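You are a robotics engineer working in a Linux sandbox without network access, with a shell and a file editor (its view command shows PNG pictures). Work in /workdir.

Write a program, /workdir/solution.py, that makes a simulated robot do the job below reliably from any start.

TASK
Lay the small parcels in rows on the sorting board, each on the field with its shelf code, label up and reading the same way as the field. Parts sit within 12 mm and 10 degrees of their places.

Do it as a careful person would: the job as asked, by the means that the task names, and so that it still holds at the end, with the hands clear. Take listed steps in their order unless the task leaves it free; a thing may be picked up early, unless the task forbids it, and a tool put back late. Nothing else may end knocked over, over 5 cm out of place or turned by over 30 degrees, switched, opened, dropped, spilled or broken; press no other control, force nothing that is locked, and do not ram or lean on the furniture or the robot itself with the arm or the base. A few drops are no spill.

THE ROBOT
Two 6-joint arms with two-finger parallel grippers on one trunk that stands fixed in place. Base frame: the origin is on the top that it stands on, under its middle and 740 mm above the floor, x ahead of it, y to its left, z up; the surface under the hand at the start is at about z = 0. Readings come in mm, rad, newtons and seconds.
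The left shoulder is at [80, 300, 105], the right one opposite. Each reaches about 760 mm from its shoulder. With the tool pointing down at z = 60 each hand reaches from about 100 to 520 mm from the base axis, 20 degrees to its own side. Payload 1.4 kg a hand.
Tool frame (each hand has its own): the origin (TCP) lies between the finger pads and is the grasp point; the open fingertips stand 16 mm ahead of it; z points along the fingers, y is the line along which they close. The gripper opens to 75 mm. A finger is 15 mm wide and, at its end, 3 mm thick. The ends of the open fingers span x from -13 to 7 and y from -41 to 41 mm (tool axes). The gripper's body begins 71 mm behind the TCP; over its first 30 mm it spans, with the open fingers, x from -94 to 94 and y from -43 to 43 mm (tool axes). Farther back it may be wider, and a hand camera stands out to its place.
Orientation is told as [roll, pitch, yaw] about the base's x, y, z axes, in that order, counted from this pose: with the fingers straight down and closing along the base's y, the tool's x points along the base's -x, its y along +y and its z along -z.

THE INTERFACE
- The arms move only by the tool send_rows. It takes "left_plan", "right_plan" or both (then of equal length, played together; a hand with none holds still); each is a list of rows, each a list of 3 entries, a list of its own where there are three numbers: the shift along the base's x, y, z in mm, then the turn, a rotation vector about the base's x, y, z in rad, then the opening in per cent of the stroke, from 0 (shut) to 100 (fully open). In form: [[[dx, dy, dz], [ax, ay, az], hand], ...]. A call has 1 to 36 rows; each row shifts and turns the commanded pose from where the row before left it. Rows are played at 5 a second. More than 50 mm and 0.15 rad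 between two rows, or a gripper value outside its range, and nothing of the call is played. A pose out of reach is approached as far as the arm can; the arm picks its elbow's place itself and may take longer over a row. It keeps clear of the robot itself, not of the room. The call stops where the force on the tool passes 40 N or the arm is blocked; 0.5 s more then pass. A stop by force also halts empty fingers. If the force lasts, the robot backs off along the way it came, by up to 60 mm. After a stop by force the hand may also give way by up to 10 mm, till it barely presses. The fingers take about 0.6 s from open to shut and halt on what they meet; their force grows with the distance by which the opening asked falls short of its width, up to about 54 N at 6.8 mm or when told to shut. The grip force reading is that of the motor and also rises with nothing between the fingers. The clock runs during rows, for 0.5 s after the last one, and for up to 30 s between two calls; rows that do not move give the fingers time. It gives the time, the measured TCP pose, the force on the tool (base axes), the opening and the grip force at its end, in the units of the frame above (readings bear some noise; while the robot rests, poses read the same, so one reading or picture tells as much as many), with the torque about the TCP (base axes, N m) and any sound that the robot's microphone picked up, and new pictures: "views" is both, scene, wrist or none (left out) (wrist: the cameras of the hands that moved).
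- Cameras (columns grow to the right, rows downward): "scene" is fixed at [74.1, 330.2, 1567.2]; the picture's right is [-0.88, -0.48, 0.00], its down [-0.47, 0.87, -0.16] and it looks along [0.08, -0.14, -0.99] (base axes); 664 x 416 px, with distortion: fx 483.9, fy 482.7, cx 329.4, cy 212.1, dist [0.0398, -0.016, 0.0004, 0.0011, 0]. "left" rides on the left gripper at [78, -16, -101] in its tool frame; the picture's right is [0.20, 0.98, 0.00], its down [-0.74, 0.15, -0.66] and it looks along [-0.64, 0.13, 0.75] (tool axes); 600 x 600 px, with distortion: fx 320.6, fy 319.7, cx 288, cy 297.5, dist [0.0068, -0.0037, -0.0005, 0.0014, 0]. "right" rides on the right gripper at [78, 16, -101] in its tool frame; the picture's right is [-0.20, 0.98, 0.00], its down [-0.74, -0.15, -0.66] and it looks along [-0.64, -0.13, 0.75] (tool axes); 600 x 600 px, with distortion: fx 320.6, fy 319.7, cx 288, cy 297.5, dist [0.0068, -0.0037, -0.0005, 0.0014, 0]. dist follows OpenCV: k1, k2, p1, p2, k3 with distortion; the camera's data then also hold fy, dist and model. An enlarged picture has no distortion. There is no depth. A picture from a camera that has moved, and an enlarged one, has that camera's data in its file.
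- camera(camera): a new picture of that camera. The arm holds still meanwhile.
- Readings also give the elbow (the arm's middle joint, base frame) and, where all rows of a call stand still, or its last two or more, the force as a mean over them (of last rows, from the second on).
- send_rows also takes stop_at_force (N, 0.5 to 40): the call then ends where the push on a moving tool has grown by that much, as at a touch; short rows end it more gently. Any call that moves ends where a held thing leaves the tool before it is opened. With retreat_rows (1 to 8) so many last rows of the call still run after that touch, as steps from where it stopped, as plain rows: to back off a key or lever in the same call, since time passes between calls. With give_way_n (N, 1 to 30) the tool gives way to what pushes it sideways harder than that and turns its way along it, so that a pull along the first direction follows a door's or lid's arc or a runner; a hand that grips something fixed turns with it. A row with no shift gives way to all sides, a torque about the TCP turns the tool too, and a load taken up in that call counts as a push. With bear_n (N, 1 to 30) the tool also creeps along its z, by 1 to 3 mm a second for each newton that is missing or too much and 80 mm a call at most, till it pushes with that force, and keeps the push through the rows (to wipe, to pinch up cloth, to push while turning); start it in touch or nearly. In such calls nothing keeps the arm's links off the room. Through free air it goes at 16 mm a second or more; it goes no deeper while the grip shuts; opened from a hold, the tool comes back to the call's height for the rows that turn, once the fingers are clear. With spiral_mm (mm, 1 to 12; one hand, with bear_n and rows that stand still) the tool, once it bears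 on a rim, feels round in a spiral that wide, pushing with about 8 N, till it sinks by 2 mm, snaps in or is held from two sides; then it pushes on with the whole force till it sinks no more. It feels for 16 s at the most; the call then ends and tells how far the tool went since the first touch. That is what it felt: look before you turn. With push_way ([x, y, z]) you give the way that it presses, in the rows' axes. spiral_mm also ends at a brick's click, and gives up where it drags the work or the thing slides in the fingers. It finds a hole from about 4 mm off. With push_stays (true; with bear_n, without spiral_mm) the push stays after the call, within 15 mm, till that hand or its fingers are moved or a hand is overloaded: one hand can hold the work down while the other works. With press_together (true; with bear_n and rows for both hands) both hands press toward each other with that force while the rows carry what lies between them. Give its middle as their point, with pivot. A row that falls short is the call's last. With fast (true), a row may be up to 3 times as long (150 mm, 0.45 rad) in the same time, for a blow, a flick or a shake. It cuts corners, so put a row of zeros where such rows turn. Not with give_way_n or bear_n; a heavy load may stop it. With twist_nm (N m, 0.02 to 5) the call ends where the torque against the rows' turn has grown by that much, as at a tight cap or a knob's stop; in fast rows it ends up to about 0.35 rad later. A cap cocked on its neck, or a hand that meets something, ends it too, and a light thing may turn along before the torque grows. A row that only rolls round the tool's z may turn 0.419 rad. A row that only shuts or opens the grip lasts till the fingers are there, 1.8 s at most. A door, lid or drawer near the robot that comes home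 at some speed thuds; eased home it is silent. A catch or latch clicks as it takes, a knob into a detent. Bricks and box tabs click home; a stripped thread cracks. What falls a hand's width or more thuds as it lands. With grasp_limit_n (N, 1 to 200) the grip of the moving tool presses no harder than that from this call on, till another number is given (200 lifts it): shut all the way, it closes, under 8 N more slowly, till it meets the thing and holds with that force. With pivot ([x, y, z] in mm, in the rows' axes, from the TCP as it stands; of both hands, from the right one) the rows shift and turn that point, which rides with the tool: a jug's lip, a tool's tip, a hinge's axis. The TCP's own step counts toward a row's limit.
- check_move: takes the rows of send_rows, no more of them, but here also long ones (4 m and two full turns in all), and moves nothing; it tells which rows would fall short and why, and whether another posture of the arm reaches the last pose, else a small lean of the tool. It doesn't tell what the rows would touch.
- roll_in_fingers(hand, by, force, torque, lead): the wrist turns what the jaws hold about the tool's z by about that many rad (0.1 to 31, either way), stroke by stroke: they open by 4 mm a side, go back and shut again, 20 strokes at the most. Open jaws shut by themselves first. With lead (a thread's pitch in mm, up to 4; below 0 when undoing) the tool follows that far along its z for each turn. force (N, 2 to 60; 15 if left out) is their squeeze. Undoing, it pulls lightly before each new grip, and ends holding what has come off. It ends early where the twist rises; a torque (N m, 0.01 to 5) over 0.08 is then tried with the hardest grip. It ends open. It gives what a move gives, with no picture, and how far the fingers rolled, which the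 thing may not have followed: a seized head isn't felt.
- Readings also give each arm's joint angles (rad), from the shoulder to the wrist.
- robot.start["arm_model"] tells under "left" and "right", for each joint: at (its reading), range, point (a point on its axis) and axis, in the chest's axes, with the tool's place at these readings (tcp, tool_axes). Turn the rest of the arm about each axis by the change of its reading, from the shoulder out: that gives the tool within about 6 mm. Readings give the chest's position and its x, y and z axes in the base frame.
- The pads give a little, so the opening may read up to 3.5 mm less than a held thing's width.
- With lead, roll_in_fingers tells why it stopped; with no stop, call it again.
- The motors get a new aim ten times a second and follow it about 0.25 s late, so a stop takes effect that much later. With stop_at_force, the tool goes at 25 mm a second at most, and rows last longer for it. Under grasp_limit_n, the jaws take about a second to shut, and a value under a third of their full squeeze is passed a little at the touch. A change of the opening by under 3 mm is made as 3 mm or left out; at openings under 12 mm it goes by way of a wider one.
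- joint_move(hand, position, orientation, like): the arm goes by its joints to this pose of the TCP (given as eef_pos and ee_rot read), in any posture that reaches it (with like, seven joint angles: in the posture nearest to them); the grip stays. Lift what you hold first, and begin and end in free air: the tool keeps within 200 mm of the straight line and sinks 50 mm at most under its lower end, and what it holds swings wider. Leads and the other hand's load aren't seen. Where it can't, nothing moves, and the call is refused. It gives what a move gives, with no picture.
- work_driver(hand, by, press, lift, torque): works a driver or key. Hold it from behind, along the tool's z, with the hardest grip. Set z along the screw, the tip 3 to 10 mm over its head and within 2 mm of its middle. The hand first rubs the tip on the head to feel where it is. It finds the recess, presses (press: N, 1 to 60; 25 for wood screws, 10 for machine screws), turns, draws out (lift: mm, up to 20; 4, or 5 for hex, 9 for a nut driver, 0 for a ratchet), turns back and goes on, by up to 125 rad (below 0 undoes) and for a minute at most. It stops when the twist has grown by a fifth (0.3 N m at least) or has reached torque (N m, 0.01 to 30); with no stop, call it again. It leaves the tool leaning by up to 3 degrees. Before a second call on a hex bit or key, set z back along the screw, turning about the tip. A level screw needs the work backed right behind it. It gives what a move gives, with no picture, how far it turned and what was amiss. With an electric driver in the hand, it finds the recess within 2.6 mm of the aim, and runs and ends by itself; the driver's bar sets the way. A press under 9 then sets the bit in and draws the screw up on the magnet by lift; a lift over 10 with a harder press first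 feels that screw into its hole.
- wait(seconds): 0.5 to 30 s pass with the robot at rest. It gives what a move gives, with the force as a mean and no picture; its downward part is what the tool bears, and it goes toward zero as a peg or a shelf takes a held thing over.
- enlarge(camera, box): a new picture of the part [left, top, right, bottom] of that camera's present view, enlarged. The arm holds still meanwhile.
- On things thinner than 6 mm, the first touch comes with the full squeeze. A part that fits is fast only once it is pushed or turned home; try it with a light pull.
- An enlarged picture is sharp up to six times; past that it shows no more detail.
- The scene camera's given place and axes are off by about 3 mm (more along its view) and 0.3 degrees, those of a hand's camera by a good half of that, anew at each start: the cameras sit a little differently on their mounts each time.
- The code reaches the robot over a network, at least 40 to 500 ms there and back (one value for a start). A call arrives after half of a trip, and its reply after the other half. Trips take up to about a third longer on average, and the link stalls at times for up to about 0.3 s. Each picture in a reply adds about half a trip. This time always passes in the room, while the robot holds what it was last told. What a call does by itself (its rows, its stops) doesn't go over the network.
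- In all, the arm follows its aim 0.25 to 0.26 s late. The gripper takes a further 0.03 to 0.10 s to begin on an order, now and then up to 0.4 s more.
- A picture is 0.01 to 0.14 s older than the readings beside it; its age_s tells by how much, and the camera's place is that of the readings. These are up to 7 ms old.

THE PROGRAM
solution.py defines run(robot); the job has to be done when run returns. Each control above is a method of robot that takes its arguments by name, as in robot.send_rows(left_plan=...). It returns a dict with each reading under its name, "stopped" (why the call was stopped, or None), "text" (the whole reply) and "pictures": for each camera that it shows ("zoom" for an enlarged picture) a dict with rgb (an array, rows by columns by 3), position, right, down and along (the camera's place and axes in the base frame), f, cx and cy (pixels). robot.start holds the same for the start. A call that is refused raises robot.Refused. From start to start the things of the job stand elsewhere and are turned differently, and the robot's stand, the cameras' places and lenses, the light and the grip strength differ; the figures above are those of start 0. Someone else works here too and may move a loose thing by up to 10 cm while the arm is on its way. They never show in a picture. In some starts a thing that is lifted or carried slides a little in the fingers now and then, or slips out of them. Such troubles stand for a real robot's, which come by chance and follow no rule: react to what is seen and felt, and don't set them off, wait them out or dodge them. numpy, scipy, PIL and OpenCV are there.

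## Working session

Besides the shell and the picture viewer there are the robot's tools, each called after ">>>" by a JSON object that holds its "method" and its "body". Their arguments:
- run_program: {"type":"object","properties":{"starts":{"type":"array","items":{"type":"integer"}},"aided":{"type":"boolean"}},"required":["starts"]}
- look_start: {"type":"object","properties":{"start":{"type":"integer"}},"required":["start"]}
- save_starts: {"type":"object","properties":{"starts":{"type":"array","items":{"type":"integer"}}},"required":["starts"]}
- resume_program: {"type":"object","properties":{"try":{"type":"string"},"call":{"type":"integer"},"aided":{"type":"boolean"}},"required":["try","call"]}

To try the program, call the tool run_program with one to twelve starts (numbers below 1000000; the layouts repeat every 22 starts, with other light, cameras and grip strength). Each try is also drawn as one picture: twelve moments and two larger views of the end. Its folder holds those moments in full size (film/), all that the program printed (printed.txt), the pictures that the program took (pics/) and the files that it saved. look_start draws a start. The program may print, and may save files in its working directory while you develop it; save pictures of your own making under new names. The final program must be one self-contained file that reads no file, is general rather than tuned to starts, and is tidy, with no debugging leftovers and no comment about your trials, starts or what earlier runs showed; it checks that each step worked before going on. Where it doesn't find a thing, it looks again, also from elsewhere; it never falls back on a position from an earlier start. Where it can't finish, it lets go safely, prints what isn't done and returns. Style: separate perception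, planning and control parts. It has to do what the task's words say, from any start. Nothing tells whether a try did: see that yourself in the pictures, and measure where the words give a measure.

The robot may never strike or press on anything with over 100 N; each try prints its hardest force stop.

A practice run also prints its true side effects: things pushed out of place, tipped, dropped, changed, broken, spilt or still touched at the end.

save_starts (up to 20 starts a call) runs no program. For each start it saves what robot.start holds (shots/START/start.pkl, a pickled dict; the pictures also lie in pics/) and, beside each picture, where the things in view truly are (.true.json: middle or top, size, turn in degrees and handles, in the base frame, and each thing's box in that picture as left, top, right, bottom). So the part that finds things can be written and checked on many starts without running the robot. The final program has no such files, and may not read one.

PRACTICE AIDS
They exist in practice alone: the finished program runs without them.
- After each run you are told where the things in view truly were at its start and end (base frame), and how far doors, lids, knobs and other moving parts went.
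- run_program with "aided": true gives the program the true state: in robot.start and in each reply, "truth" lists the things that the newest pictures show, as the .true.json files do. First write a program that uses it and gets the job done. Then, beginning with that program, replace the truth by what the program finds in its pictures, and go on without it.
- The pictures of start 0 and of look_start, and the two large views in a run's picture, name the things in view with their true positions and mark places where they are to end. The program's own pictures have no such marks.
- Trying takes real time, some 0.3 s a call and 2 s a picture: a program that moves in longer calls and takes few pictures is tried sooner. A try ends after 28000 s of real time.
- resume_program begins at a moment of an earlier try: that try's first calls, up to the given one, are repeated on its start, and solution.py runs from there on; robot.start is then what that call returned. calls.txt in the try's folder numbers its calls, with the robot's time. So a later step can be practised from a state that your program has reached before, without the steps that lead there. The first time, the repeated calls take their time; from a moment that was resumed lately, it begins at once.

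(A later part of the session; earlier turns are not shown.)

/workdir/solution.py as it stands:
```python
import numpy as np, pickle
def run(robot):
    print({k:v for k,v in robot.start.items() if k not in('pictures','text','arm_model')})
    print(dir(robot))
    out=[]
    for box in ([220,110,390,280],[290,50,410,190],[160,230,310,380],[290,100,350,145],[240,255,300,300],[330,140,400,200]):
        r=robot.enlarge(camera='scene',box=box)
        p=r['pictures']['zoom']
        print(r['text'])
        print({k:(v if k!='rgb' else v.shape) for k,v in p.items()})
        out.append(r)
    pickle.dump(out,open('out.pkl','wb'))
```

>>> {"method": "run_program", "body": {"starts": [0], "aided": true}}

```text
start 0: the program ran to its end; ended at 1 s after 6 calls; force stops 0; side effects: none; picture: runs/003_start0/film.png
truly, at the start (base frame, mm): small parcel middle [418.0, 399.0, 25.0], turned -62.0 degrees; small parcel middle [217.0, -368.0, 21.0], turned 7.0 degrees; small parcel middle [426.0, 589.0, 27.0], turned 100.0 degrees; small parcel middle [352.0, -149.0, 27.0], turned -180.0 degrees; small parcel middle [395.0, 488.0, 23.0], turned -87.0 degrees; small parcel middle [436.0, -230.0, 20.0], turned 88.0 degrees; small parcel middle [174.0, 495.0, 17.0], turned -82.0 degrees; small parcel middle [261.0, 386.0, 27.0], turned 0.0 degrees; small parcel middle [356.0, -363.0, 19.0], turned 129.0 degrees; small parcel middle [118.0, -107.0, 24.0], turned -69.0 degrees; small parcel middle [216.0, 611.0, 16.0], turned -144.0 degrees; small parcel middle [202.0, -235.0, 22.0], turned -116.0 degrees
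truly, at the end (base frame, mm): small parcel middle [418.0, 399.0, 25.0], turned -62.0 degrees; small parcel middle [217.0, -368.0, 21.0], turned 7.0 degrees; small parcel middle [426.0, 589.0, 27.0], turned 100.0 degrees; small parcel middle [352.0, -149.0, 27.0], turned -180.0 degrees; small parcel middle [395.0, 488.0, 23.0], turned -87.0 degrees; small parcel middle [436.0, -230.0, 20.0], turned 88.0 degrees; small parcel middle [174.0, 495.0, 17.0], turned -82.0 degrees; small parcel middle [261.0, 386.0, 27.0], turned 0.0 degrees; small parcel middle [356.0, -363.0, 19.0], turned 129.0 degrees; small parcel middle [118.0, -107.0, 24.0], turned -69.0 degrees; small parcel middle [216.0, 611.0, 16.0], turned -144.0 degrees; small parcel middle [202.0, -235.0, 22.0], turned -116.0 degrees
 'size': [52.0, 96.0, 31.0], 'yaw': -144.0, 'tilt': 0, 'foot_top_z': [0.0, 31.0]}, {'name': 'small parcel', 'centre': [202.0, -235.0, 22.0], 'size': [47.0, 94.0, 43.0], 'yaw': -116.0, 'tilt': 0, 'foot_top_z': [0.0, 43.0]}]}
['Refused', '__class__', '__delattr__', '__dict__', '__dir__', '__doc__', '__eq__', '__firstlineno__', '__format__', '__ge__', '__getattr__', '__getattribute__', '__getstate__', '__gt__', '__hash__', '__init__', '__init_subclass__', '__le__', '__lt__', '__module__', '__ne__', '__new__', '__reduce__', '__reduce_ex__', '__repr__', '__setattr__', '__sizeof__', '__static_attributes__', '__str__', '__subclasshook__', '__weakref__', '_answer', '_n', 'start']
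2.44 times; it has an f, cx and cy of its own
{'position': array([  74.1,  330.2, 1567.2]), 'right': array([-0.8778, -0.4791,  0.    ]), 'down': array([-0.4726,  0.866 , -0.1631]), 'along': array([ 0.0781, -0.1432, -0.9866]), 'f': 1179.6, 'cx': 391.4, 'cy': 249.1, 'age_s': 0.085, 'rgb': (415, 664, 3)}
2.97 times; it has an f, cx and cy of its own
{'position': array([  74.1,  330.2, 1567.2]), 'right': array([-0.8778, -0.4791,  0.    ]), 'down': array([-0.4726,  0.866 , -0.1631]), 'along': array([ 0.0781, -0.1432, -0.9866]), 'f': 1437.0, 'cx': 270.8, 'cy': 480.5, 'age_s': 0.044, 'rgb': (415, 664, 3)}
2.77 times; it has an f, cx and cy of its own
{'position': array([  74.1,  330.2, 1567.2]), 'right': array([-0.8778, -0.4791,  0.    ]), 'down': array([-0.4726,  0.866 , -0.1631]), 'along': array([ 0.0781, -0.1432, -0.9866]), 'f': 1342.2, 'cx': 592.9, 'cy': -49.7, 'age_s': 0.071, 'rgb': (415, 664, 3)}
9.22 times; it has an f, cx and cy of its own
{'position': array([  74.1,  330.2, 1567.2]), 'right': array([-0.8778, -0.4791,  0.    ]), 'down': array([-0.4726,  0.866 , -0.1631]), 'along': array([ 0.0781, -0.1432, -0.9866]), 'f': 4462.0, 'cx': 418.7, 'cy': 1034.4, 'age_s': 0.097, 'rgb': (415, 664, 3)}
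9.22 times; it has an f, cx and cy of its own
{'position': array([  74.1,  330.2, 1567.2]), 'right': array([-0.8778, -0.4791,  0.    ]), 'down': array([-0.4726,  0.866 , -0.1631]), 'along': array([ 0.0781, -0.1432, -0.9866]), 'f': 4462.0, 'cx': 878.8, 'cy': -396.3, 'age_s': 0.066, 'rgb': (415, 664, 3)}
6.91 times; it has an f, cx and cy of its own
{'position': array([  74.1,  330.2, 1567.2]), 'right': array([-0.8778, -0.4791,  0.    ]), 'down': array([-0.4726,  0.866 , -0.1631]), 'along': array([ 0.0781, -0.1432, -0.9866]), 'f': 3341.9, 'cx': 86.4, 'cy': 498.8, 'age_s': 0.092, 'rgb': (415, 664, 3)}
```

View /workdir/runs/003_start0/film.png

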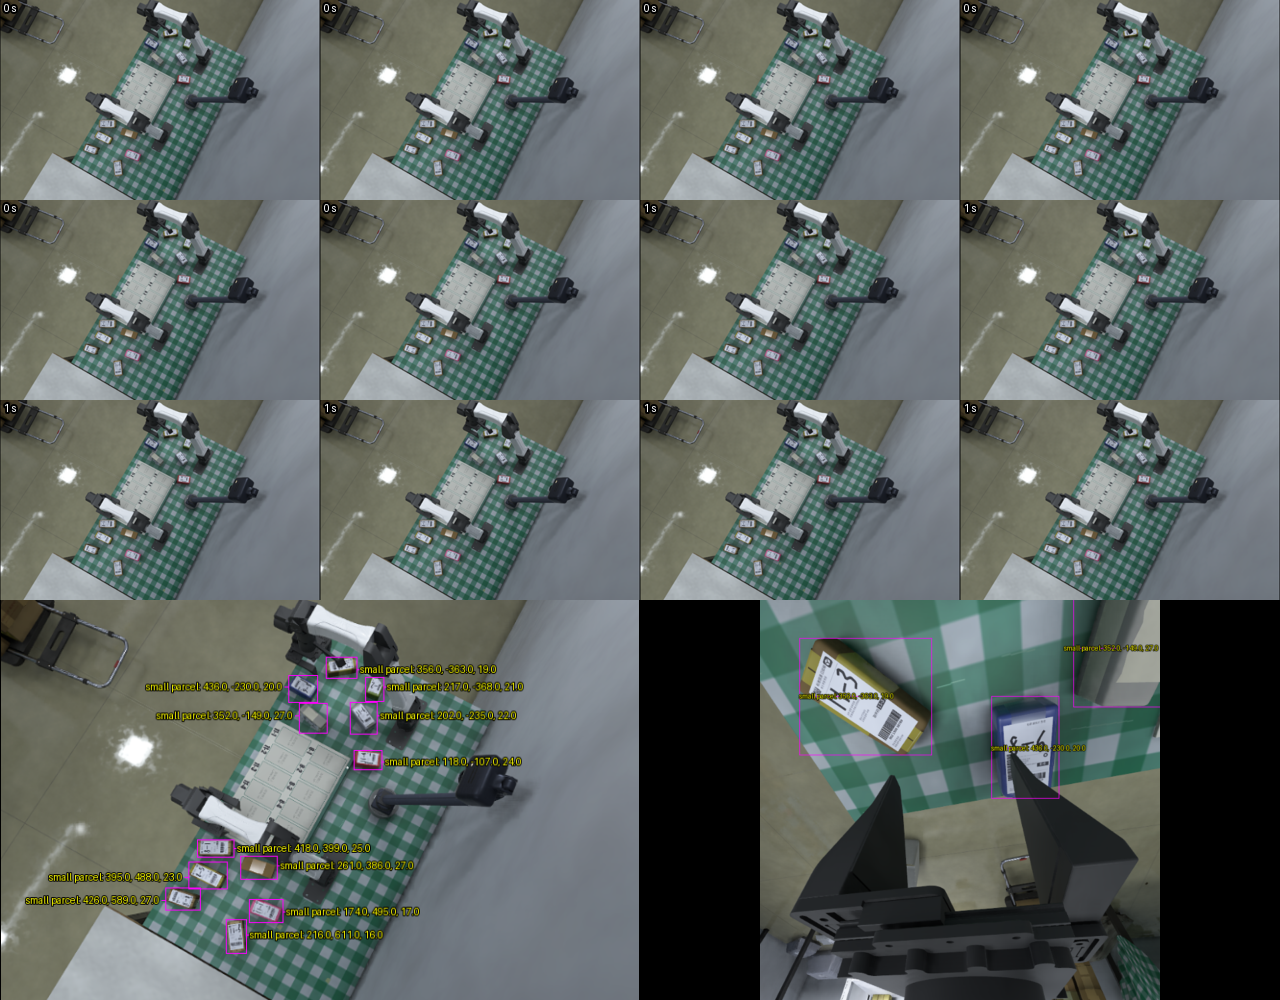

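```bash
cd /workdir; ls -R runs/003_start0; cat runs/003_start0/calls.txt; head -c 1500 runs/003_start0/printed.txt; python3 -c "
import cv2, numpy as np, glob
f=sorted(glob.glob('runs/003_start0/pics/*zoom.png'))
print(f)
s=[cv2.imread(x) for x in f]
cv2.imwrite('tmp/a.png',np.vstack([np.hstack(s[0:2]),np.hstack(s[2:4]),np.hstack(s[4:6])]))"
```

```text
runs/003_start0:
calls.txt
film
film.png
out.pkl
pics
printed.txt
solution.py

runs/003_start0/film:
00_0s.png
01_0s.png
02_0s.png
03_0s.png
04_0s.png
05_0s.png
06_1s.png
07_1s.png
08_1s.png
09_1s.png
10_1s.png
11_1s.png

runs/003_start0/pics:
000_left.json
000_left.png
000_right.json
000_right.png
000_scene.json
000_scene.png
001_zoom.json
001_zoom.png
002_zoom.json
002_zoom.png
003_zoom.json
003_zoom.png
004_zoom.json
004_zoom.png
005_zoom.json
005_zoom.png
006_zoom.json
006_zoom.png
1 0.1 s enlarge
2 0.3 s enlarge
3 0.4 s enlarge
4 0.6 s enlarge
5 0.8 s enlarge
6 0.9 s enlarge
{'stopped': None, 'time_s': 0.0, 'left_eef_pos': [396.8, 296.9, 111.9], 'left_ee_rot': [-0.005, 0.014, 0.0], 'left_wrist_force': [0.8, -0.1, -0.1], 'left_torque': [-0.02, -0.03, 0.01], 'left_gripper_width': 74.9, 'left_grip_force': 0.0, 'left_joint angles': [0.007, 0.438, 0.0, 1.344, 1.374, 1.566, 0.007], 'left_elbow': [191.9, 299.1, 344.1], 'right_eef_pos': [398.0, -296.5, 122.7], 'right_ee_rot': [0.005, 0.016, 0.002], 'right_wrist_force': [0.2, -0.1, -0.1], 'right_torque': [0.0, -0.02, -0.02], 'right_gripper_width': 74.9, 'right_grip_force': 0.1, 'right_joint angles': [0.007, 0.449, 0.0, 1.286, 1.422, 1.566, 0.005], 'right_elbow': [193.8, -299.0, 343.0], 'chest position': [-0.2, 0.1, 105.0], 'chest axes': [[1.0, 0.0, 0.0], [0.0, 1.0, 0.0], [0.0, 0.0, 1.0]], 'truth': [{'name': 'small parcel', 'centre': [418.0, 399.0, 25.0], 'size': [52.0, 108.0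, 50.0], 'yaw': -62.0, 'tilt': 0, 'foot_top_z': [0.0, 50.0]}, {'name': 'small parcel', 'centre': [217.0, -368.0, 21.0], 'size': [50.0, 104.0, 42.0], 'yaw': 7.0, 'tilt': 0, 'foot_top_z': [0.0, 42.0]}, {'name': 'small parcel', 'centre': [426.0, 589.0, 27.0], 'size': [46.0, 88.0, 54.0], 'yaw': 100.0, 'tilt': 0, 'foot_top_z': [0.0, 54.0]}, {'name': 'small parcel', 'centre': [352.0, -149.0, 27.0], 'size': [54.0, 100.0, 36.0], 'yaw': -180.0, 'tilt': 90, 'foot_top_z': [0.0, 54.0]}, {'name': 'small parcel', 'centre': [395.0, 488.0, 23.0], 'size': [48.0, 110.0, 46.0], 'yaw': -87.0, 'tilt': 0, 'foot_top_z': [0.0, 46.0]}, {'name': 'small parcel',['runs/003_start0/pics/001_zoom.png', 'runs/003_start0/pics/002_zoom.png', 'runs/003_start0/pics/003_zoom.png', 'runs/003_start0/pics/004_zoom.png', 'runs/003_start0/pics/005_zoom.png', 'runs/003_start0/pics/006_zoom.png']
```

View /workdir/tmp/a.png

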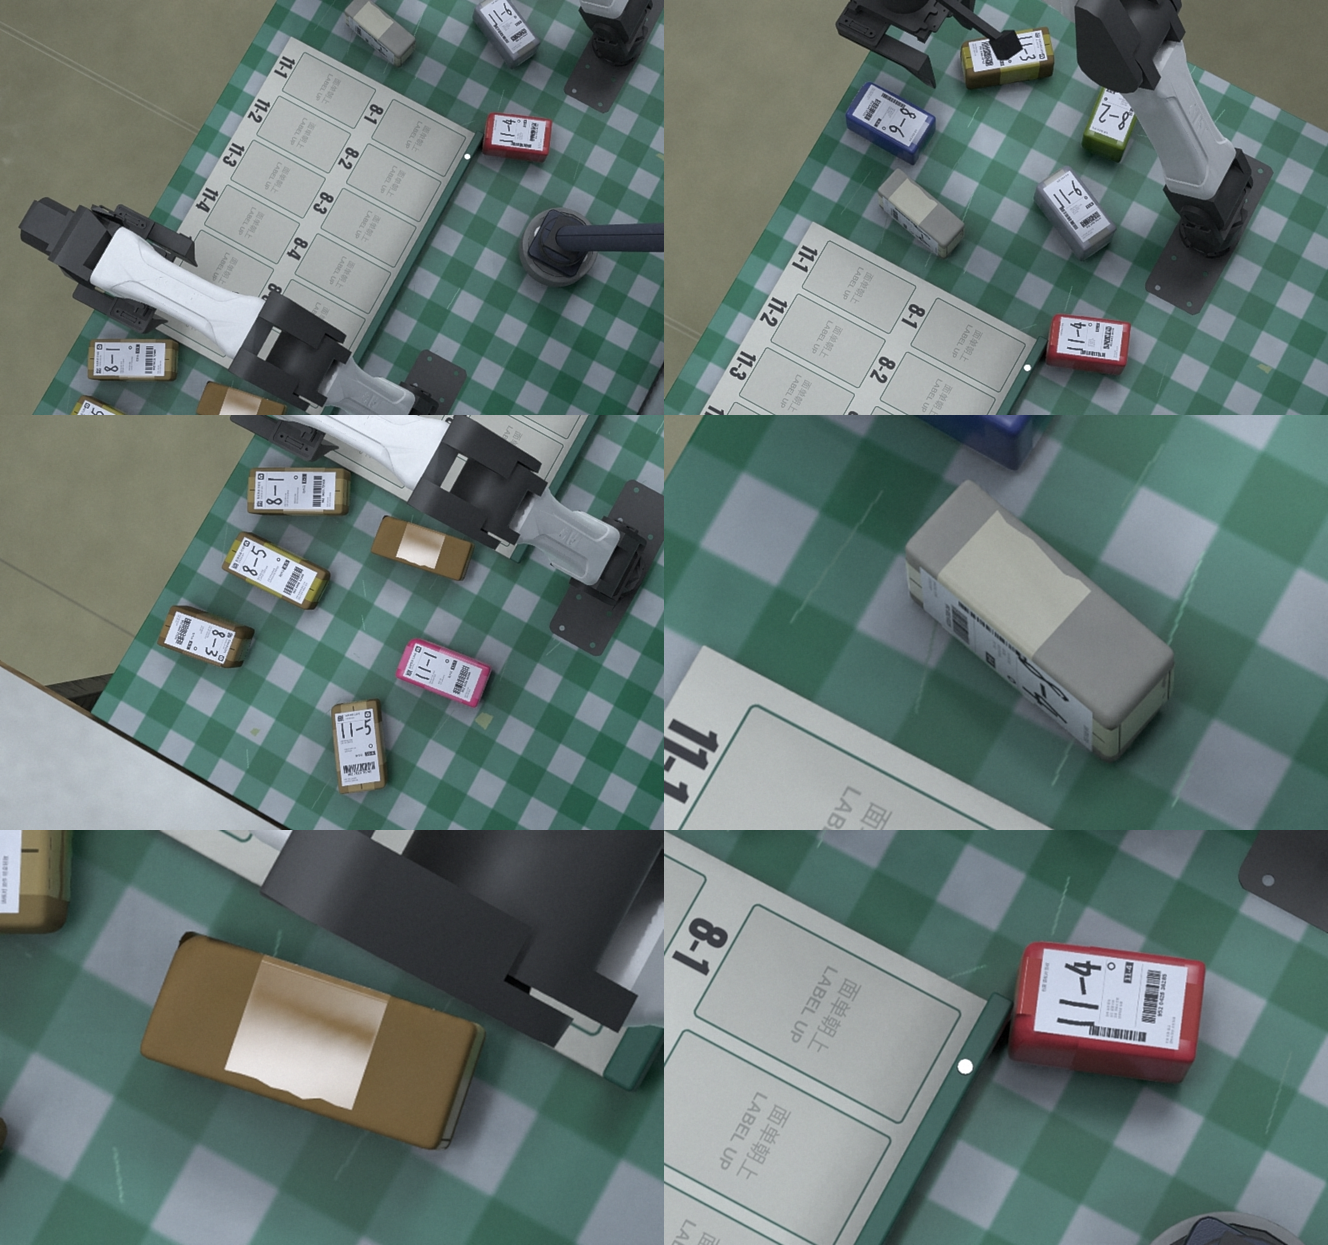

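```bash
cd /workdir; mkdir -p dev; cat > dev/kin0.py <<'EOF'
import numpy as np
from scipy.spatial.transform import Rotation as Rot
DOWN=np.diag([-1.,1.,-1.])
def rx(a): c,s=np.cos(a),np.sin(a); return np.array([[1,0,0],[0,c,-s],[0,s,c]])
def ry(a): c,s=np.cos(a),np.sin(a); return np.array([[c,0,s],[0,1,0],[-s,0,c]])
def rz(a): c,s=np.cos(a),np.sin(a); return np.array([[c,-s,0],[s,c,0],[0,0,1]])
def rot_of(rpy): return rz(rpy[2])@ry(rpy[1])@rx(rpy[0])@DOWN
def rpy_of(R): return Rot.from_matrix(R@DOWN).as_euler('xyz')
L1,L2,L3,OFF=264.1,252.2,73.9,-0.2399
TW=np.array([44.0,0,166.4])
def base(side): return np.array([60.,300. if side=='left' else -300.,105.])
def fk(side,q):
    a,s,e,w,b,c=q
    r=20+L1*np.sin(s)+L2*np.sin(s+e+OFF)+L3*np.sin(s+e+w)
    z=L1*np.cos(s)+L2*np.cos(s+e+OFF)+L3*np.cos(s+e+w)
    R=rz(a)@ry(s+e+w-np.pi)@rx(b)@rz(c)@DOWN
    return base(side)+np.array([r*np.cos(a),r*np.sin(a),z])+R@TW,R
def q_of(side,j):
    m=1 if side=='left' else -1
    return np.array([-m*j[0],j[1],j[3],j[4],m*(j[5]-np.pi/2),m*j[6]])
def ik(side,p,R):
    W=p-R@TW-base(side)
    a=np.arctan2(W[1],W[0])
    M=rz(-a)@R@DOWN
    b=-np.arcsin(M[1,2]); pt=np.arctan2(M[0,2],M[2,2]); c=np.arctan2(M[1,0],M[1,1])
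    t=pt+np.pi
    r=np.hypot(W[0],W[1])-20-L3*np.sin(t); z=W[2]-L3*np.cos(t)
    d2=r*r+z*z
    k=(d2-L1*L1-L2*L2)/(2*L1*L2)
    if abs(k)>1: return None
    g=np.arccos(k)
    s=np.arctan2(r,z)-np.arctan2(L2*np.sin(g),L1+L2*np.cos(g))
    e=g-OFF
    return np.array([a,s,e,t-s-e,b,c])
LO=np.array([-2.58,-1.53,0.035,-1.535,-1.535,-2.059]); HI=np.array([2.58,2.05,3.05,1.535,1.535,2.059])
def ok(q,m=0.05): return q is not None and np.all(q>LO+m) and np.all(q<HI-m)
class Arm:
    def __init__(s,robot,side):
        s.robot,s.side=robot,side
        s.last=robot.start
        s.p,s.R=s.read(); s.grip=100
    def read(s,r=None):
        r=r or s.last
        return np.array(r[s.side+'_eef_pos'],float),rot_of(r[s.side+'_ee_rot'])
    def rows(s,poses,grip=None):
        if grip is not None: s.grip=grip
        rows=[]
        for p,R in poses:
            d=p-s.p; v=Rot.from_matrix(R@s.R.T).as_rotvec()
            n=int(max(1,np.ceil(np.linalg.norm(d)/45),np.ceil(np.linalg.norm(v)/0.14)))
            rows+=[[list(map(float,d/n)),list(map(float,v/n)),float(s.grip)]]*n
            s.p,s.R=p,R
        return rows
    def send(s,rows,views=None,**k):
        for i in range(0,len(rows),36):
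            kk=dict(k)
            if views and i+36>=len(rows): kk['views']=views
            s.last=s.robot.send_rows(**{s.side+'_plan':rows[i:i+36]},**kk)
            if s.last['stopped']: print('STOP',s.last['stopped']); break
        return s.last
    def line(s,p,R=None,grip=None,hold=0,**k):
        R=s.R if R is None else R
        rows=s.rows([(np.array(p,float),R)],grip)+[[[0,0,0],[0,0,0],float(s.grip)]]*hold
        return s.send(rows,**k)
    def joint(s,p,R,hold=0,**k):
        q0=ik(s.side,s.p,s.R); q1=ik(s.side,np.array(p,float),R)
        assert ok(q1,0.0),q1
        n=int(np.ceil(max(np.abs(q1-q0).max()/0.11,1)))
        rows=s.rows([fk(s.side,q0+(q1-q0)*(i+1)/n) for i in range(n)])+[[[0,0,0],[0,0,0],float(s.grip)]]*hold
        return s.send(rows,**k)
    def report(s,tag=''):
        p,R=s.read()
        print(tag,s.side,'t',s.last['time_s'],'cmd',s.p.round(1),'err',(p-s.p).round(1),'rot',np.degrees(Rot.from_matrix(R@s.R.T).as_rotvec()).round(2),'F',s.last[s.side+'_wrist_force'],'w',s.last[s.side+'_gripper_width'],s.last[s.side+'_grip_force'])
EOF
python3 - <<'EOF'
import sys; sys.path.insert(0,'/workdir/dev')
from kin0 import *
import pickle, json
for i in (0,3,6,9):
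    s=pickle.load(open(f'/workdir/shots/{i}/start.pkl','rb'))
    for side in ('left','right'):
        q=q_of(side,s['arm_model'][side]['at'])
        p,R=fk(side,q)
        print(side,p.round(1),s[side+'_eef_pos'],rpy_of(R).round(3),s[side+'_ee_rot'],np.abs(ik(side,p,R)-q).max())
# feasibility of parcels: minimal pitch needed
for i in range(20):
    t=json.load(open(f'/workdir/shots/{i}/pics/000_scene.true.json'))
    out=[]
    for k,x in enumerate(t['things'][:12]):
        c=np.array(x['centre'],float); side='left' if k in (0,2,4,6,7,10) else 'right'
        d=c-base(side); r=np.hypot(*d[:2]); az=np.degrees(np.arctan2(d[1],d[0]))
        rel=(x['yaw']+90-az+90)%180-90
        if x['tilt']: continue
        if r>450 or r<170:
            best=None
            for pit in sorted(range(-60,61,5),key=abs):
                for fl in (0,180):
                    R=rz(np.radians(x['yaw']+90+fl))@ry(np.radians(pit))@DOWN
                    if ok(ik(side,np.array([c[0],c[1],x['size'][2]-8]),R)) and best is None: best=pit
            out.append(f'r{r:.0f}/a{rel:.0f}/p{best}')
    print(i,out)
EOF
```

```text
left [396.7 296.7 111.6] [396.8, 296.9, 111.9] [-0.005  0.015 -0.   ] [-0.005, 0.014, 0.0] 4.440892098500626e-16
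right [ 398.  -296.4  122.6] [398.0, -296.5, 122.7] [0.005 0.016 0.001] [0.005, 0.016, 0.002] 4.440892098500626e-16
left [189.2 627.7 117.2] [189.2, 627.6, 117.3] [ 0.012 -0.001  0.002] [0.012, 0.0, 0.002] 4.440892098500626e-16
right [ 396.2 -296.9  123.2] [396.3, -296.9, 123.3] [ 0.005  0.023 -0.001] [0.005, 0.023, -0.002] 2.220446049250313e-16
left [397.4 296.2 104.4] [397.4, 296.0, 104.4] [-0.005  0.013 -0.002] [-0.005, 0.014, -0.002] 6.661338147750939e-16
right [ 188.3 -628.4  121.5] [188.3, -628.5, 121.6] [-0.017  0.005 -0.002] [-0.017, 0.005, -0.002] 2.220446049250313e-16
left [396.7 296.5 115.7] [396.7, 296.4, 115.7] [-0.006  0.014 -0.001] [-0.005, 0.014, -0.002] 2.220446049250313e-16
right [ 398.7 -296.9  121.6] [398.9, -297.0, 121.8] [ 0.003  0.018 -0.002] [0.003, 0.017, -0.002] 2.220446049250313e-16
0 ['r466/a-28/p-5', 'r156/a-51/p0']
1 []
2 ['r154/a1/p0', 'r153/a16/p0', 'r533/a-18/p-20']
3 ['r92/a75/p0']
4 ['r519/a-10/p-15']
5 ['r543/a-37/p-25', 'r466/a-61/p0', 'r142/a-28/p0', 'r547/a49/p-25']
6 ['r123/a67/p0', 'r158/a78/p0', 'r499/a-29/p-10']
7 ['r138/a40/p0', 'r534/a-15/p-20']
8 ['r458/a-50/p0']
9 ['r135/a-22/p0']
10 ['r525/a-50/p-20']
11 ['r475/a59/p-5', 'r147/a-55/p0', 'r156/a30/p0', 'r538/a-84/pNone']
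12 ['r144/a-71/p0', 'r511/a27/p-15', 'r602/a-37/p-40']
13 ['r151/a76/p0', 'r521/a-82/pNone']
14 ['r142/a-38/p0', 'r452/a-70/p0']
15 ['r164/a-48/p0']
16 ['r157/a23/p0']
17 ['r94/a85/p0', 'r512/a-4/p-15', 'r157/a-8/p0']
18 ['r112/a-6/p0', 'r463/a26/p-5']
19 ['r489/a-51/p-10']
```

```bash
cd /workdir; cat > dev/exp1.py <<'EOF'

import pickle, time
def run(robot):
    L,Rr=Arm(robot,'left'),Arm(robot,'right')
    log=[]
    def keep(tag,r): log.append((tag,r))
    t0=time.time()
    L.line(L.p+[0,0,0],hold=2); L.report('zero'); print(L.last['text'])
    L.line(L.p+[0,0,0],hold=2); L.report('zero')
    L.line(L.p+[0,0,60]); L.report('up')
    L.line(L.p+[0,0,0],hold=2); L.report('zero')
    Rr.line(Rr.p+[0,0,60]); Rr.report('up')
    print('real',time.time()-t0)
    # park
    for A,m in ((L,1),(Rr,-1)):
        p,R=fk(A.side,np.array([m*1.9,-0.3,1.7,1.3,0,0]))
        print(p)
        A.joint(p,R); A.report('park')
    print('real',time.time()-t0)
    keep('scene',robot.camera(camera='scene'))
    print('real',time.time()-t0)
    for box in ([215,115,385,225],[215,190,385,300],[280,40,420,130],[280,100,420,190],[160,230,310,320],[160,290,310,380]):
        keep('zoom',robot.enlarge(camera='scene',box=box))
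    print('real',time.time()-t0)
    for p,yaw in (([390,300,120],0),([390,150,120],0),([390,150,70],0),([250,150,120],0),([250,150,120],-1.5),([250,0,120],-1.5),([250,0,120],0),([300,200,200],0),([300,500,120],0.8),([300,500,120],-0.8),([300,500,120],2.2)):
        L.joint(p,rz(yaw)@DOWN,views='wrist'); L.report('view'); keep('left',L.last)
    print('real',time.time()-t0)
    # look at left gripper with right camera
    L.joint([330,100,150],DOWN,views='wrist'); L.report()
    for p,R in (([330,-110,160],rz(1.57)@ry(-0.7)@DOWN),([230,-100,160],rz(1.1)@ry(-0.7)@DOWN)):
        Rr.joint(p,R,views='wrist'); Rr.report(); keep('right',Rr.last)
    L.joint([330,100,150],rz(-1.57)@DOWN); L.report()
    Rr.joint([330,-110,160],rz(1.57)@ry(-0.7)@DOWN,views='wrist'); Rr.report(); keep('right',Rr.last)
    print('real',time.time()-t0)
    pickle.dump(log,open('log.pkl','wb'))
EOF
cat dev/kin0.py dev/exp1.py > solution.py
```

```text
(no output)
```

>>> {"method": "run_program", "body": {"starts": [0], "aided": true}}

```text
start 0: the program crashed; ended at 32 s after 21 calls; force stops 0; side effects: none; picture: runs/004_start0/film.png
truly, at the start (base frame, mm): small parcel middle [418.0, 399.0, 25.0], turned -62.0 degrees; small parcel middle [217.0, -368.0, 21.0], turned 7.0 degrees; small parcel middle [426.0, 589.0, 27.0], turned 100.0 degrees; small parcel middle [352.0, -149.0, 27.0], turned -180.0 degrees; small parcel middle [395.0, 488.0, 23.0], turned -87.0 degrees; small parcel middle [436.0, -230.0, 20.0], turned 88.0 degrees; small parcel middle [174.0, 495.0, 17.0], turned -82.0 degrees; small parcel middle [261.0, 386.0, 27.0], turned 0.0 degrees; small parcel middle [356.0, -363.0, 19.0], turned 129.0 degrees; small parcel middle [118.0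, -107.0, 24.0], turned -69.0 degrees; small parcel middle [216.0, 611.0, 16.0], turned -144.0 degrees; small parcel middle [202.0, -235.0, 22.0], turned -116.0 degrees
truly, at the end (base frame, mm): small parcel middle [418.0, 399.0, 25.0], turned -62.0 degrees; small parcel middle [217.0, -368.0, 21.0], turned 7.0 degrees; small parcel middle [426.0, 589.0, 27.0], turned 100.0 degrees; small parcel middle [352.0, -149.0, 27.0], turned -180.0 degrees; small parcel middle [395.0, 488.0, 23.0], turned -87.0 degrees; small parcel middle [436.0, -230.0, 20.0], turned 88.0 degrees; small parcel middle [174.0, 495.0, 17.0], turned -82.0 degrees; small parcel middle [261.0, 386.0, 27.0], turned 0.0 degrees; small parcel middle [356.0, -363.0, 19.0], turned 129.0 degrees; small parcel middle [118.0, -107.0, 24.0], turned -69.0 degrees; small parcel middle [216.0, 611.0, 16.0], turned -144.0 degrees; small parcel middle [202.0, -235.0, 22.0], turned -116.0 degrees
566, 0.007]
right_elbow: [193.8, -299.0, 343.0]
left joints allow a turn about the tool's z of: [2.094, -2.094]
chest position: [-0.2, 0.1, 105.0]
chest axes: [[1.0, 0.0, 0.0], [0.0, 1.0, 0.0], [0.0, 0.0, 1.0]]
zero left t 2.4 cmd [396.8 296.9 111.9] err [ 0.  -0.2  0. ] rot [0. 0. 0.] F [-0.5, -0.6, -0.7] w 74.9 0.0
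up left t 3.4 cmd [396.8 296.9 171.9] err [ -1.8  -0.6 -20.7] rot [-0.06 -0.29 -0.11] F [-4.7, -0.3, -2.6] w 74.9 0.0
zero left t 4.6 cmd [396.8 296.9 171.9] err [ -0.9  -0.9 -19.8] rot [-0.   -0.57 -0.11] F [-0.7, 0.6, -0.1] w 74.9 0.1
up right t 5.6 cmd [ 398.  -296.5  182.7] err [ 14.7   0.1 -33.2] rot [ 0.01 -4.18 -0.  ] F [7.1, 0.4, 1.6] w 74.9 0.0
real 4.408578395843506
[-16.32903484 523.42252817 221.94142336]
park left t 9.8 cmd [-16.3 523.4 221.9] err [ -0.4   1.  -20.9] rot [ 0.09 -0.02 -0.37] F [0.3, 3.5, 3.7] w 74.9 0.0
[ -16.32903484 -523.42252817  221.94142336]
park right t 14.0 cmd [ -16.3 -523.4  221.9] err [  1.   -2.9 -31.9] rot [-0.36 -0.1   0.44] F [0.8, -1.3, 0.3] w 74.9 0.0
real 11.346229076385498
real 12.762079000473022
real 17.01288866996765
view left t 19.4 cmd [390. 300. 120.] err [ -1.5   0.5 -21.3] rot [ 0.12 -0.4   0.29] F [-2.6, -0.7, -0.6] w 74.9 0.1
view left t 20.9 cmd [390. 150. 120.] err [ -1.1   0.6 -21.9] rot [-0.4  -0.29 -0.29] F [-9.2, 3.5, -3.6] w 74.9 0.1
view left t 21.9 cmd [390. 150.  70.] err [ -0.   -0.5 -17.9] rot [-0.52 -0.46 -0.29] F [3.1, -1.3, 1.7] w 74.9 0.2
view left t 23.6 cmd [250. 150. 120.] err [  1.   -0.7 -21.7] rot [-0.52 -0.11 -0.29] F [4.1, -0.9, 1.7] w 74.9 0.0
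view left t 26.7 cmd [250. 150. 120.] err [  0.4   0.2 -22.2] rot [-0.11 -0.01  0.46] F [4.8, -2.0, 1.5] w 74.9 0.1
view left t 28.6 cmd [250.  -0. 120.] err [ -0.7   1.4 -21.8] rot [-0.28 -0.08 -0.06] F [-2.6, 4.9, -3.6] w 74.9 0.0
view left t 31.8 cmd [250.   0. 120.] err [ -0.7  -0.3 -22.3] rot [ 0.11 -0.11 -0.29] F [5.5, -6.6, 1.7] w 74.9 0.0
Traceback (most recent call last):
  File "solution.py", line 99, in run
    L.joint(p,rz(yaw)@DOWN,views='wrist'); L.report('view'); keep('left',L.last)
    ~~~~~~~^^^^^^^^^^^^^^^^^^^^^^^^^^^^^^
  File "solution.py", line 67, in joint
    assert ok(q1,0.0),q1
           ~~^^^^^^^^
AssertionError: [-0.33855569  0.15231624  1.359511    1.62976542 -0.          0.33855569]
```

```bash
cd /workdir; cat runs/004_start0/printed.txt; ls runs/004_start0/pics
```

```text
zero left t 1.2 cmd [396.8 296.9 111.9] err [ 0.  -0.2  0. ] rot [0. 0. 0.] F [0.2, 0.5, 0.0] w 74.9 0.1
time_s: 1.2
left_eef_pos: [396.8, 296.7, 111.9]
left_ee_rot: [-0.005, 0.014, 0.0]
left_wrist_force: [0.2, 0.5, 0.0]
left_mean force: [0.28, -0.24, 0.17]
left_torque: [-0.01, 0.04, 0.02]
left_gripper_width: 74.9
left_grip_force: 0.1
left_joint angles: [0.007, 0.438, 0.0, 1.344, 1.374, 1.566, 0.007]
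left_elbow: [191.9, 299.1, 344.1]
right_eef_pos: [398.1, -296.3, 122.7]
right_ee_rot: [0.005, 0.016, 0.002]
right_wrist_force: [-0.1, 0.5, -0.2]
right_mean force: [-0.16, 0.21, 0.26]
right_torque: [0.0, -0.02, 0.03]
right_gripper_width: 74.9
right_grip_force: 0.0
right_joint angles: [0.009, 0.449, 0.0, 1.286, 1.422, 1.566, 0.007]
right_elbow: [193.8, -299.0, 343.0]
left joints allow a turn about the tool's z of: [2.094, -2.094]
chest position: [-0.2, 0.1, 105.0]
chest axes: [[1.0, 0.0, 0.0], [0.0, 1.0, 0.0], [0.0, 0.0, 1.0]]
zero left t 2.4 cmd [396.8 296.9 111.9] err [ 0.  -0.2  0. ] rot [0. 0. 0.] F [-0.5, -0.6, -0.7] w 74.9 0.0
up left t 3.4 cmd [396.8 296.9 171.9] err [ -1.8  -0.6 -20.7] rot [-0.06 -0.29 -0.11] F [-4.7, -0.3, -2.6] w 74.9 0.0
zero left t 4.6 cmd [396.8 296.9 171.9] err [ -0.9  -0.9 -19.8] rot [-0.   -0.57 -0.11] F [-0.7, 0.6, -0.1] w 74.9 0.1
up right t 5.6 cmd [ 398.  -296.5  182.7] err [ 14.7   0.1 -33.2] rot [ 0.01 -4.18 -0.  ] F [7.1, 0.4, 1.6] w 74.9 0.0
real 4.408578395843506
[-16.32903484 523.42252817 221.94142336]
park left t 9.8 cmd [-16.3 523.4 221.9] err [ -0.4   1.  -20.9] rot [ 0.09 -0.02 -0.37] F [0.3, 3.5, 3.7] w 74.9 0.0
[ -16.32903484 -523.42252817  221.94142336]
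park right t 14.0 cmd [ -16.3 -523.4  221.9] err [  1.   -2.9 -31.9] rot [-0.36 -0.1   0.44] F [0.8, -1.3, 0.3] w 74.9 0.0
real 11.346229076385498
real 12.762079000473022
real 17.01288866996765
view left t 19.4 cmd [390. 300. 120.] err [ -1.5   0.5 -21.3] rot [ 0.12 -0.4   0.29] F [-2.6, -0.7, -0.6] w 74.9 0.1
view left t 20.9 cmd [390. 150. 120.] err [ -1.1   0.6 -21.9] rot [-0.4  -0.29 -0.29] F [-9.2, 3.5, -3.6] w 74.9 0.1
view left t 21.9 cmd [390. 150.  70.] err [ -0.   -0.5 -17.9] rot [-0.52 -0.46 -0.29] F [3.1, -1.3, 1.7] w 74.9 0.2
view left t 23.6 cmd [250. 150. 120.] err [  1.   -0.7 -21.7] rot [-0.52 -0.11 -0.29] F [4.1, -0.9, 1.7] w 74.9 0.0
view left t 26.7 cmd [250. 150. 120.] err [  0.4   0.2 -22.2] rot [-0.11 -0.01  0.46] F [4.8, -2.0, 1.5] w 74.9 0.1
view left t 28.6 cmd [250.  -0. 120.] err [ -0.7   1.4 -21.8] rot [-0.28 -0.08 -0.06] F [-2.6, 4.9, -3.6] w 74.9 0.0
view left t 31.8 cmd [250.   0. 120.] err [ -0.7  -0.3 -22.3] rot [ 0.11 -0.11 -0.29] F [5.5, -6.6, 1.7] w 74.9 0.0
Traceback (most recent call last):
  File "solution.py", line 99, in run
    L.joint(p,rz(yaw)@DOWN,views='wrist'); L.report('view'); keep('left',L.last)
    ~~~~~~~^^^^^^^^^^^^^^^^^^^^^^^^^^^^^^
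  File "solution.py", line 67, in joint
    assert ok(q1,0.0),q1
           ~~^^^^^^^^
AssertionError: [-0.33855569  0.15231624  1.359511    1.62976542 -0.          0.33855569]
000_left.json
000_left.png
000_right.json
000_right.png
000_scene.json
000_scene.png
010_scene.json
010_scene.png
011_zoom.json
011_zoom.png
012_zoom.json
012_zoom.png
013_zoom.json
013_zoom.png
014_zoom.json
014_zoom.png
015_zoom.json
015_zoom.png
016_zoom.json
016_zoom.png
017_left.json
017_left.png
019_left.json
019_left.png
020_left.json
020_left.png
021_left.json
021_left.png
022_left.json
022_left.png
024_left.json
024_left.png
025_left.json
025_left.png
```

```bash
cd /workdir; cat > dev/mont.py <<'EOF'
import sys, cv2, numpy as np
def mont(ims, cols, out, scale=1.0, names=None):
    ims=[cv2.imread(i) if isinstance(i,str) else i for i in ims]
    ims=[cv2.cvtColor(i,cv2.COLOR_GRAY2BGR) if i.ndim==2 else i for i in ims]
    if scale!=1: ims=[cv2.resize(i,None,fx=scale,fy=scale,interpolation=cv2.INTER_AREA) for i in ims]
    h=max(i.shape[0] for i in ims); w=max(i.shape[1] for i in ims)
    rows=(len(ims)+cols-1)//cols
    M=np.zeros((rows*h,cols*w,3),np.uint8)
    for k,i in enumerate(ims):
        y,x=k//cols*h,k%cols*w
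        M[y:y+i.shape[0],x:x+i.shape[1]]=i
        if names: cv2.putText(M,str(names[k]),(x+3,y+14),0,0.45,(0,255,255),1)
    cv2.imwrite(out,M)
if __name__=='__main__':
    import os
    mont(sys.argv[4:],int(sys.argv[2]),sys.argv[1],float(sys.argv[3]),[os.path.basename(x)[:-4] for x in sys.argv[4:]])
EOF
R=runs/004_start0/pics; python3 dev/mont.py tmp/a.png 2 1 $R/01[1-6]_zoom.png;  python3 dev/mont.py tmp/b.png 3 0.75 $R/0{17,19,20,21,22,24}_left.png
```

```text
(no output)
```

View /workdir/tmp/a.png

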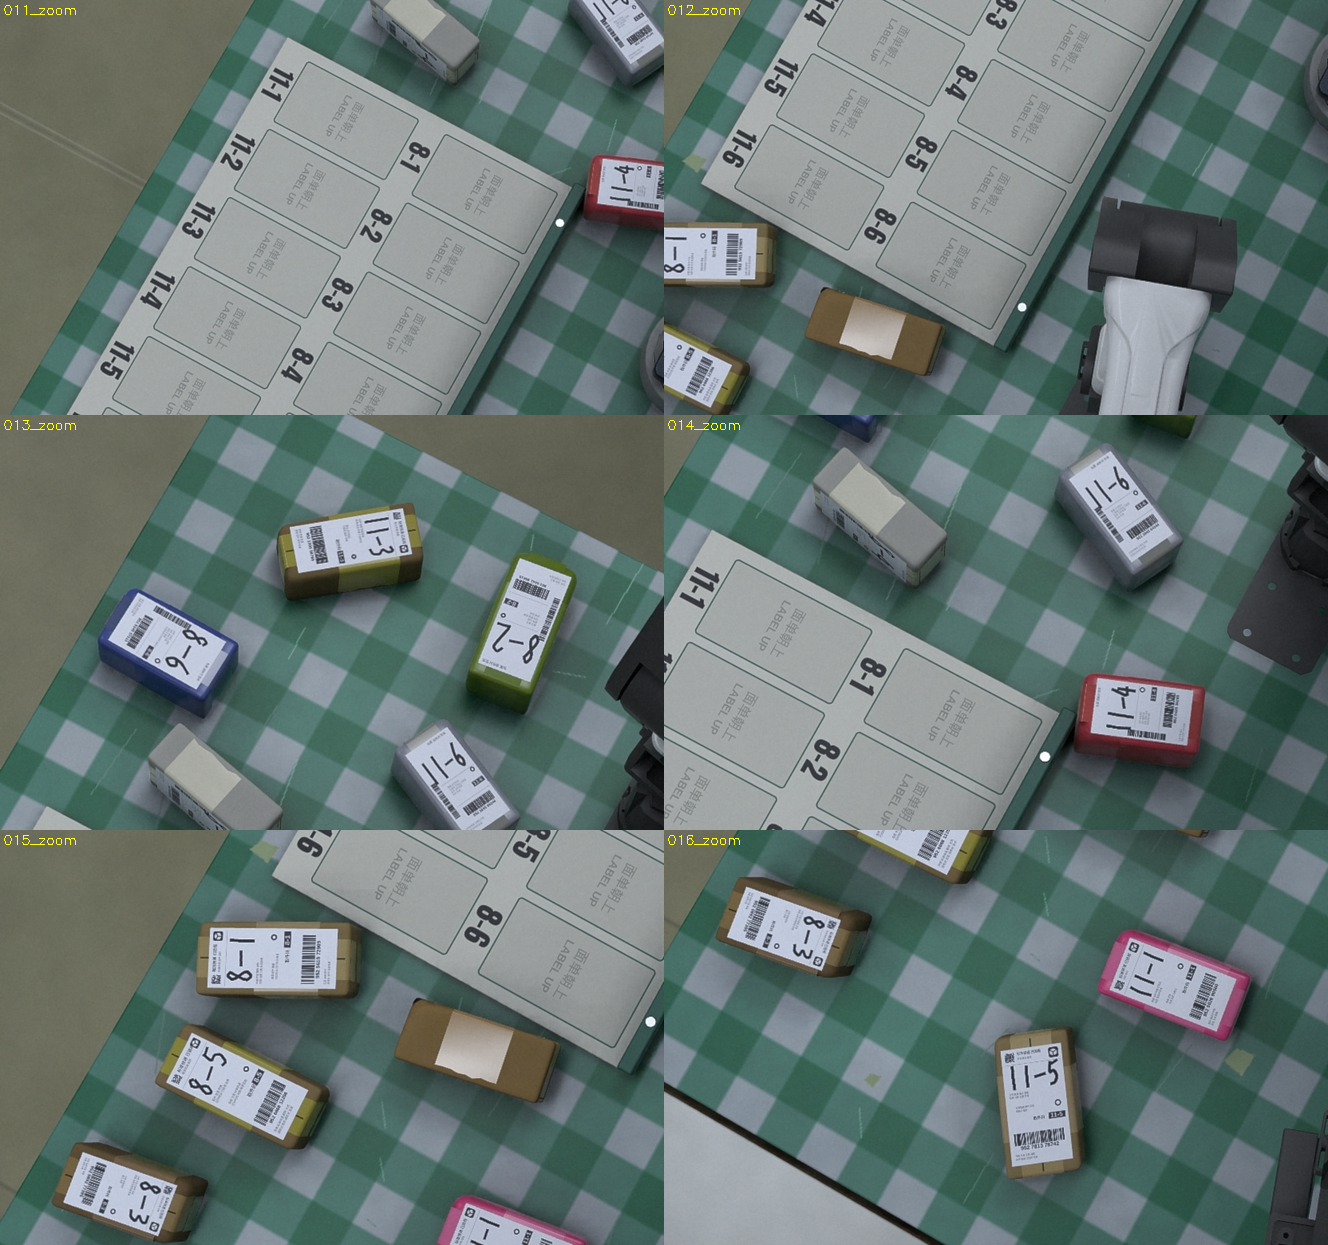

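View /workdir/tmp/b.png

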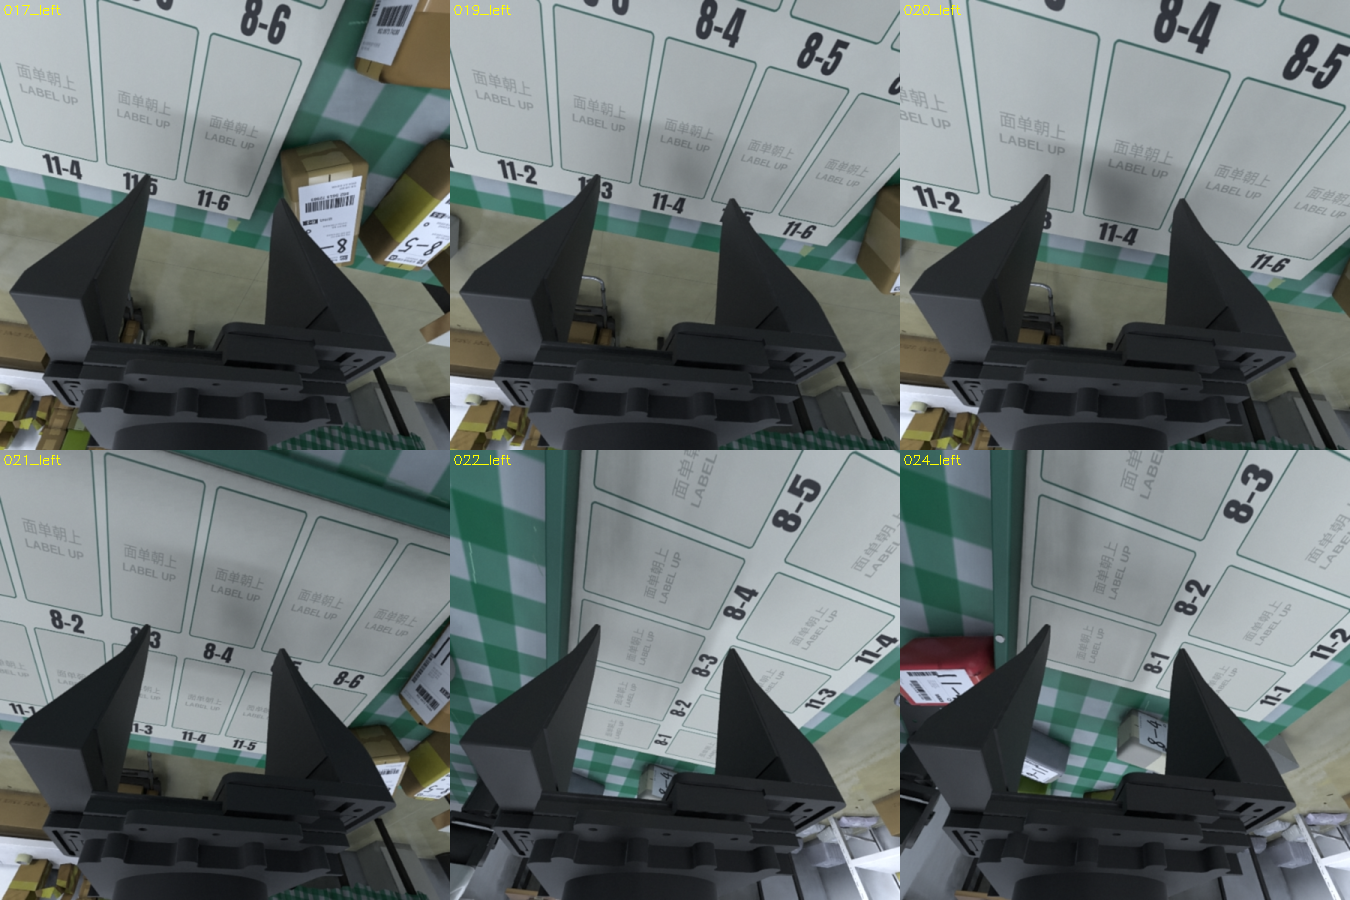

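```bash
cd /workdir; python3 - <<'EOF'
s=open('dev/kin0.py').read()
s=s.replace("""        R=s.R if R is None else R
        rows=s.rows(""","""        R=s.R if R is None else R
        s.p,s.R=s.read()
        rows=s.rows(""")
s=s.replace("""        q0=ik(s.side,s.p,s.R);""","""        s.p,s.R=s.read()
        q0=ik(s.side,s.p,s.R);""")
s=s.replace("assert ok(q1,0.0),q1","if not ok(q1,0.0):\n            print('unreachable',p,q1); return None")
open('dev/kin0.py','w').write(s)
EOF
cat > dev/exp1.py <<'EOF'

import pickle, time
def run(robot):
    L,Rr=Arm(robot,'left'),Arm(robot,'right')
    log=[]
    def keep(tag,r): log.append((tag,r))
    for A,m in ((L,1),(Rr,-1)):
        p,R=fk(A.side,np.array([m*1.9,-0.3,1.7,1.3,0,0]))
        A.joint(p,R); A.report('park')
    keep('scene',robot.camera(camera='scene'))
    for box in ([150,40,420,210],[150,200,420,380],[215,115,385,225],[215,190,385,300],[280,40,420,130],[280,100,420,190],[160,230,310,320],[160,290,310,380]):
        keep('zoom',robot.enlarge(camera='scene',box=box))
    for p,yaw in (([300,500,120],0.8),([300,500,120],-0.8),([300,500,120],2.2),([400,500,120],0),([200,600,120],1.2),([200,450,120],1.2),([390,300,120],0),([390,150,120],0),([390,50,100],0),([390,50,100],-1.5),([250,150,120],0),([250,150,120],1.0),([250,150,120],-1.5),([250,0,120],-1.5),([250,0,120],0),([250,0,70],0)):
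        L.joint(p,rz(yaw)@DOWN,views='wrist'); L.report('view'); keep('left',L.last)
    # look at left gripper with right camera
    L.joint([330,100,130],DOWN,views='wrist'); L.report(); keep('left',L.last)
    for p,R in (([330,-110,140],rz(1.57)@ry(-0.7)@DOWN),([230,-100,140],rz(1.1)@ry(-0.7)@DOWN)):
        Rr.joint(p,R,views='wrist'); Rr.report(); keep('right',Rr.last)
    L.joint([330,100,130],rz(-1.57)@DOWN); L.report()
    Rr.joint([330,-110,140],rz(1.57)@ry(-0.7)@DOWN,views='wrist'); Rr.report(); keep('right',Rr.last)
    for p,yaw in (([300,-200,120],0),([300,-200,120],1.5),([300,-350,120],-1.5),([400,-350,120],0)):
        Rr.joint(p,rz(yaw)@DOWN,views='wrist'); Rr.report('view'); keep('right',Rr.last)
    pickle.dump(log,open('log.pkl','wb'))
EOF
cat dev/kin0.py dev/exp1.py > solution.py
```

```text
(no output)
```

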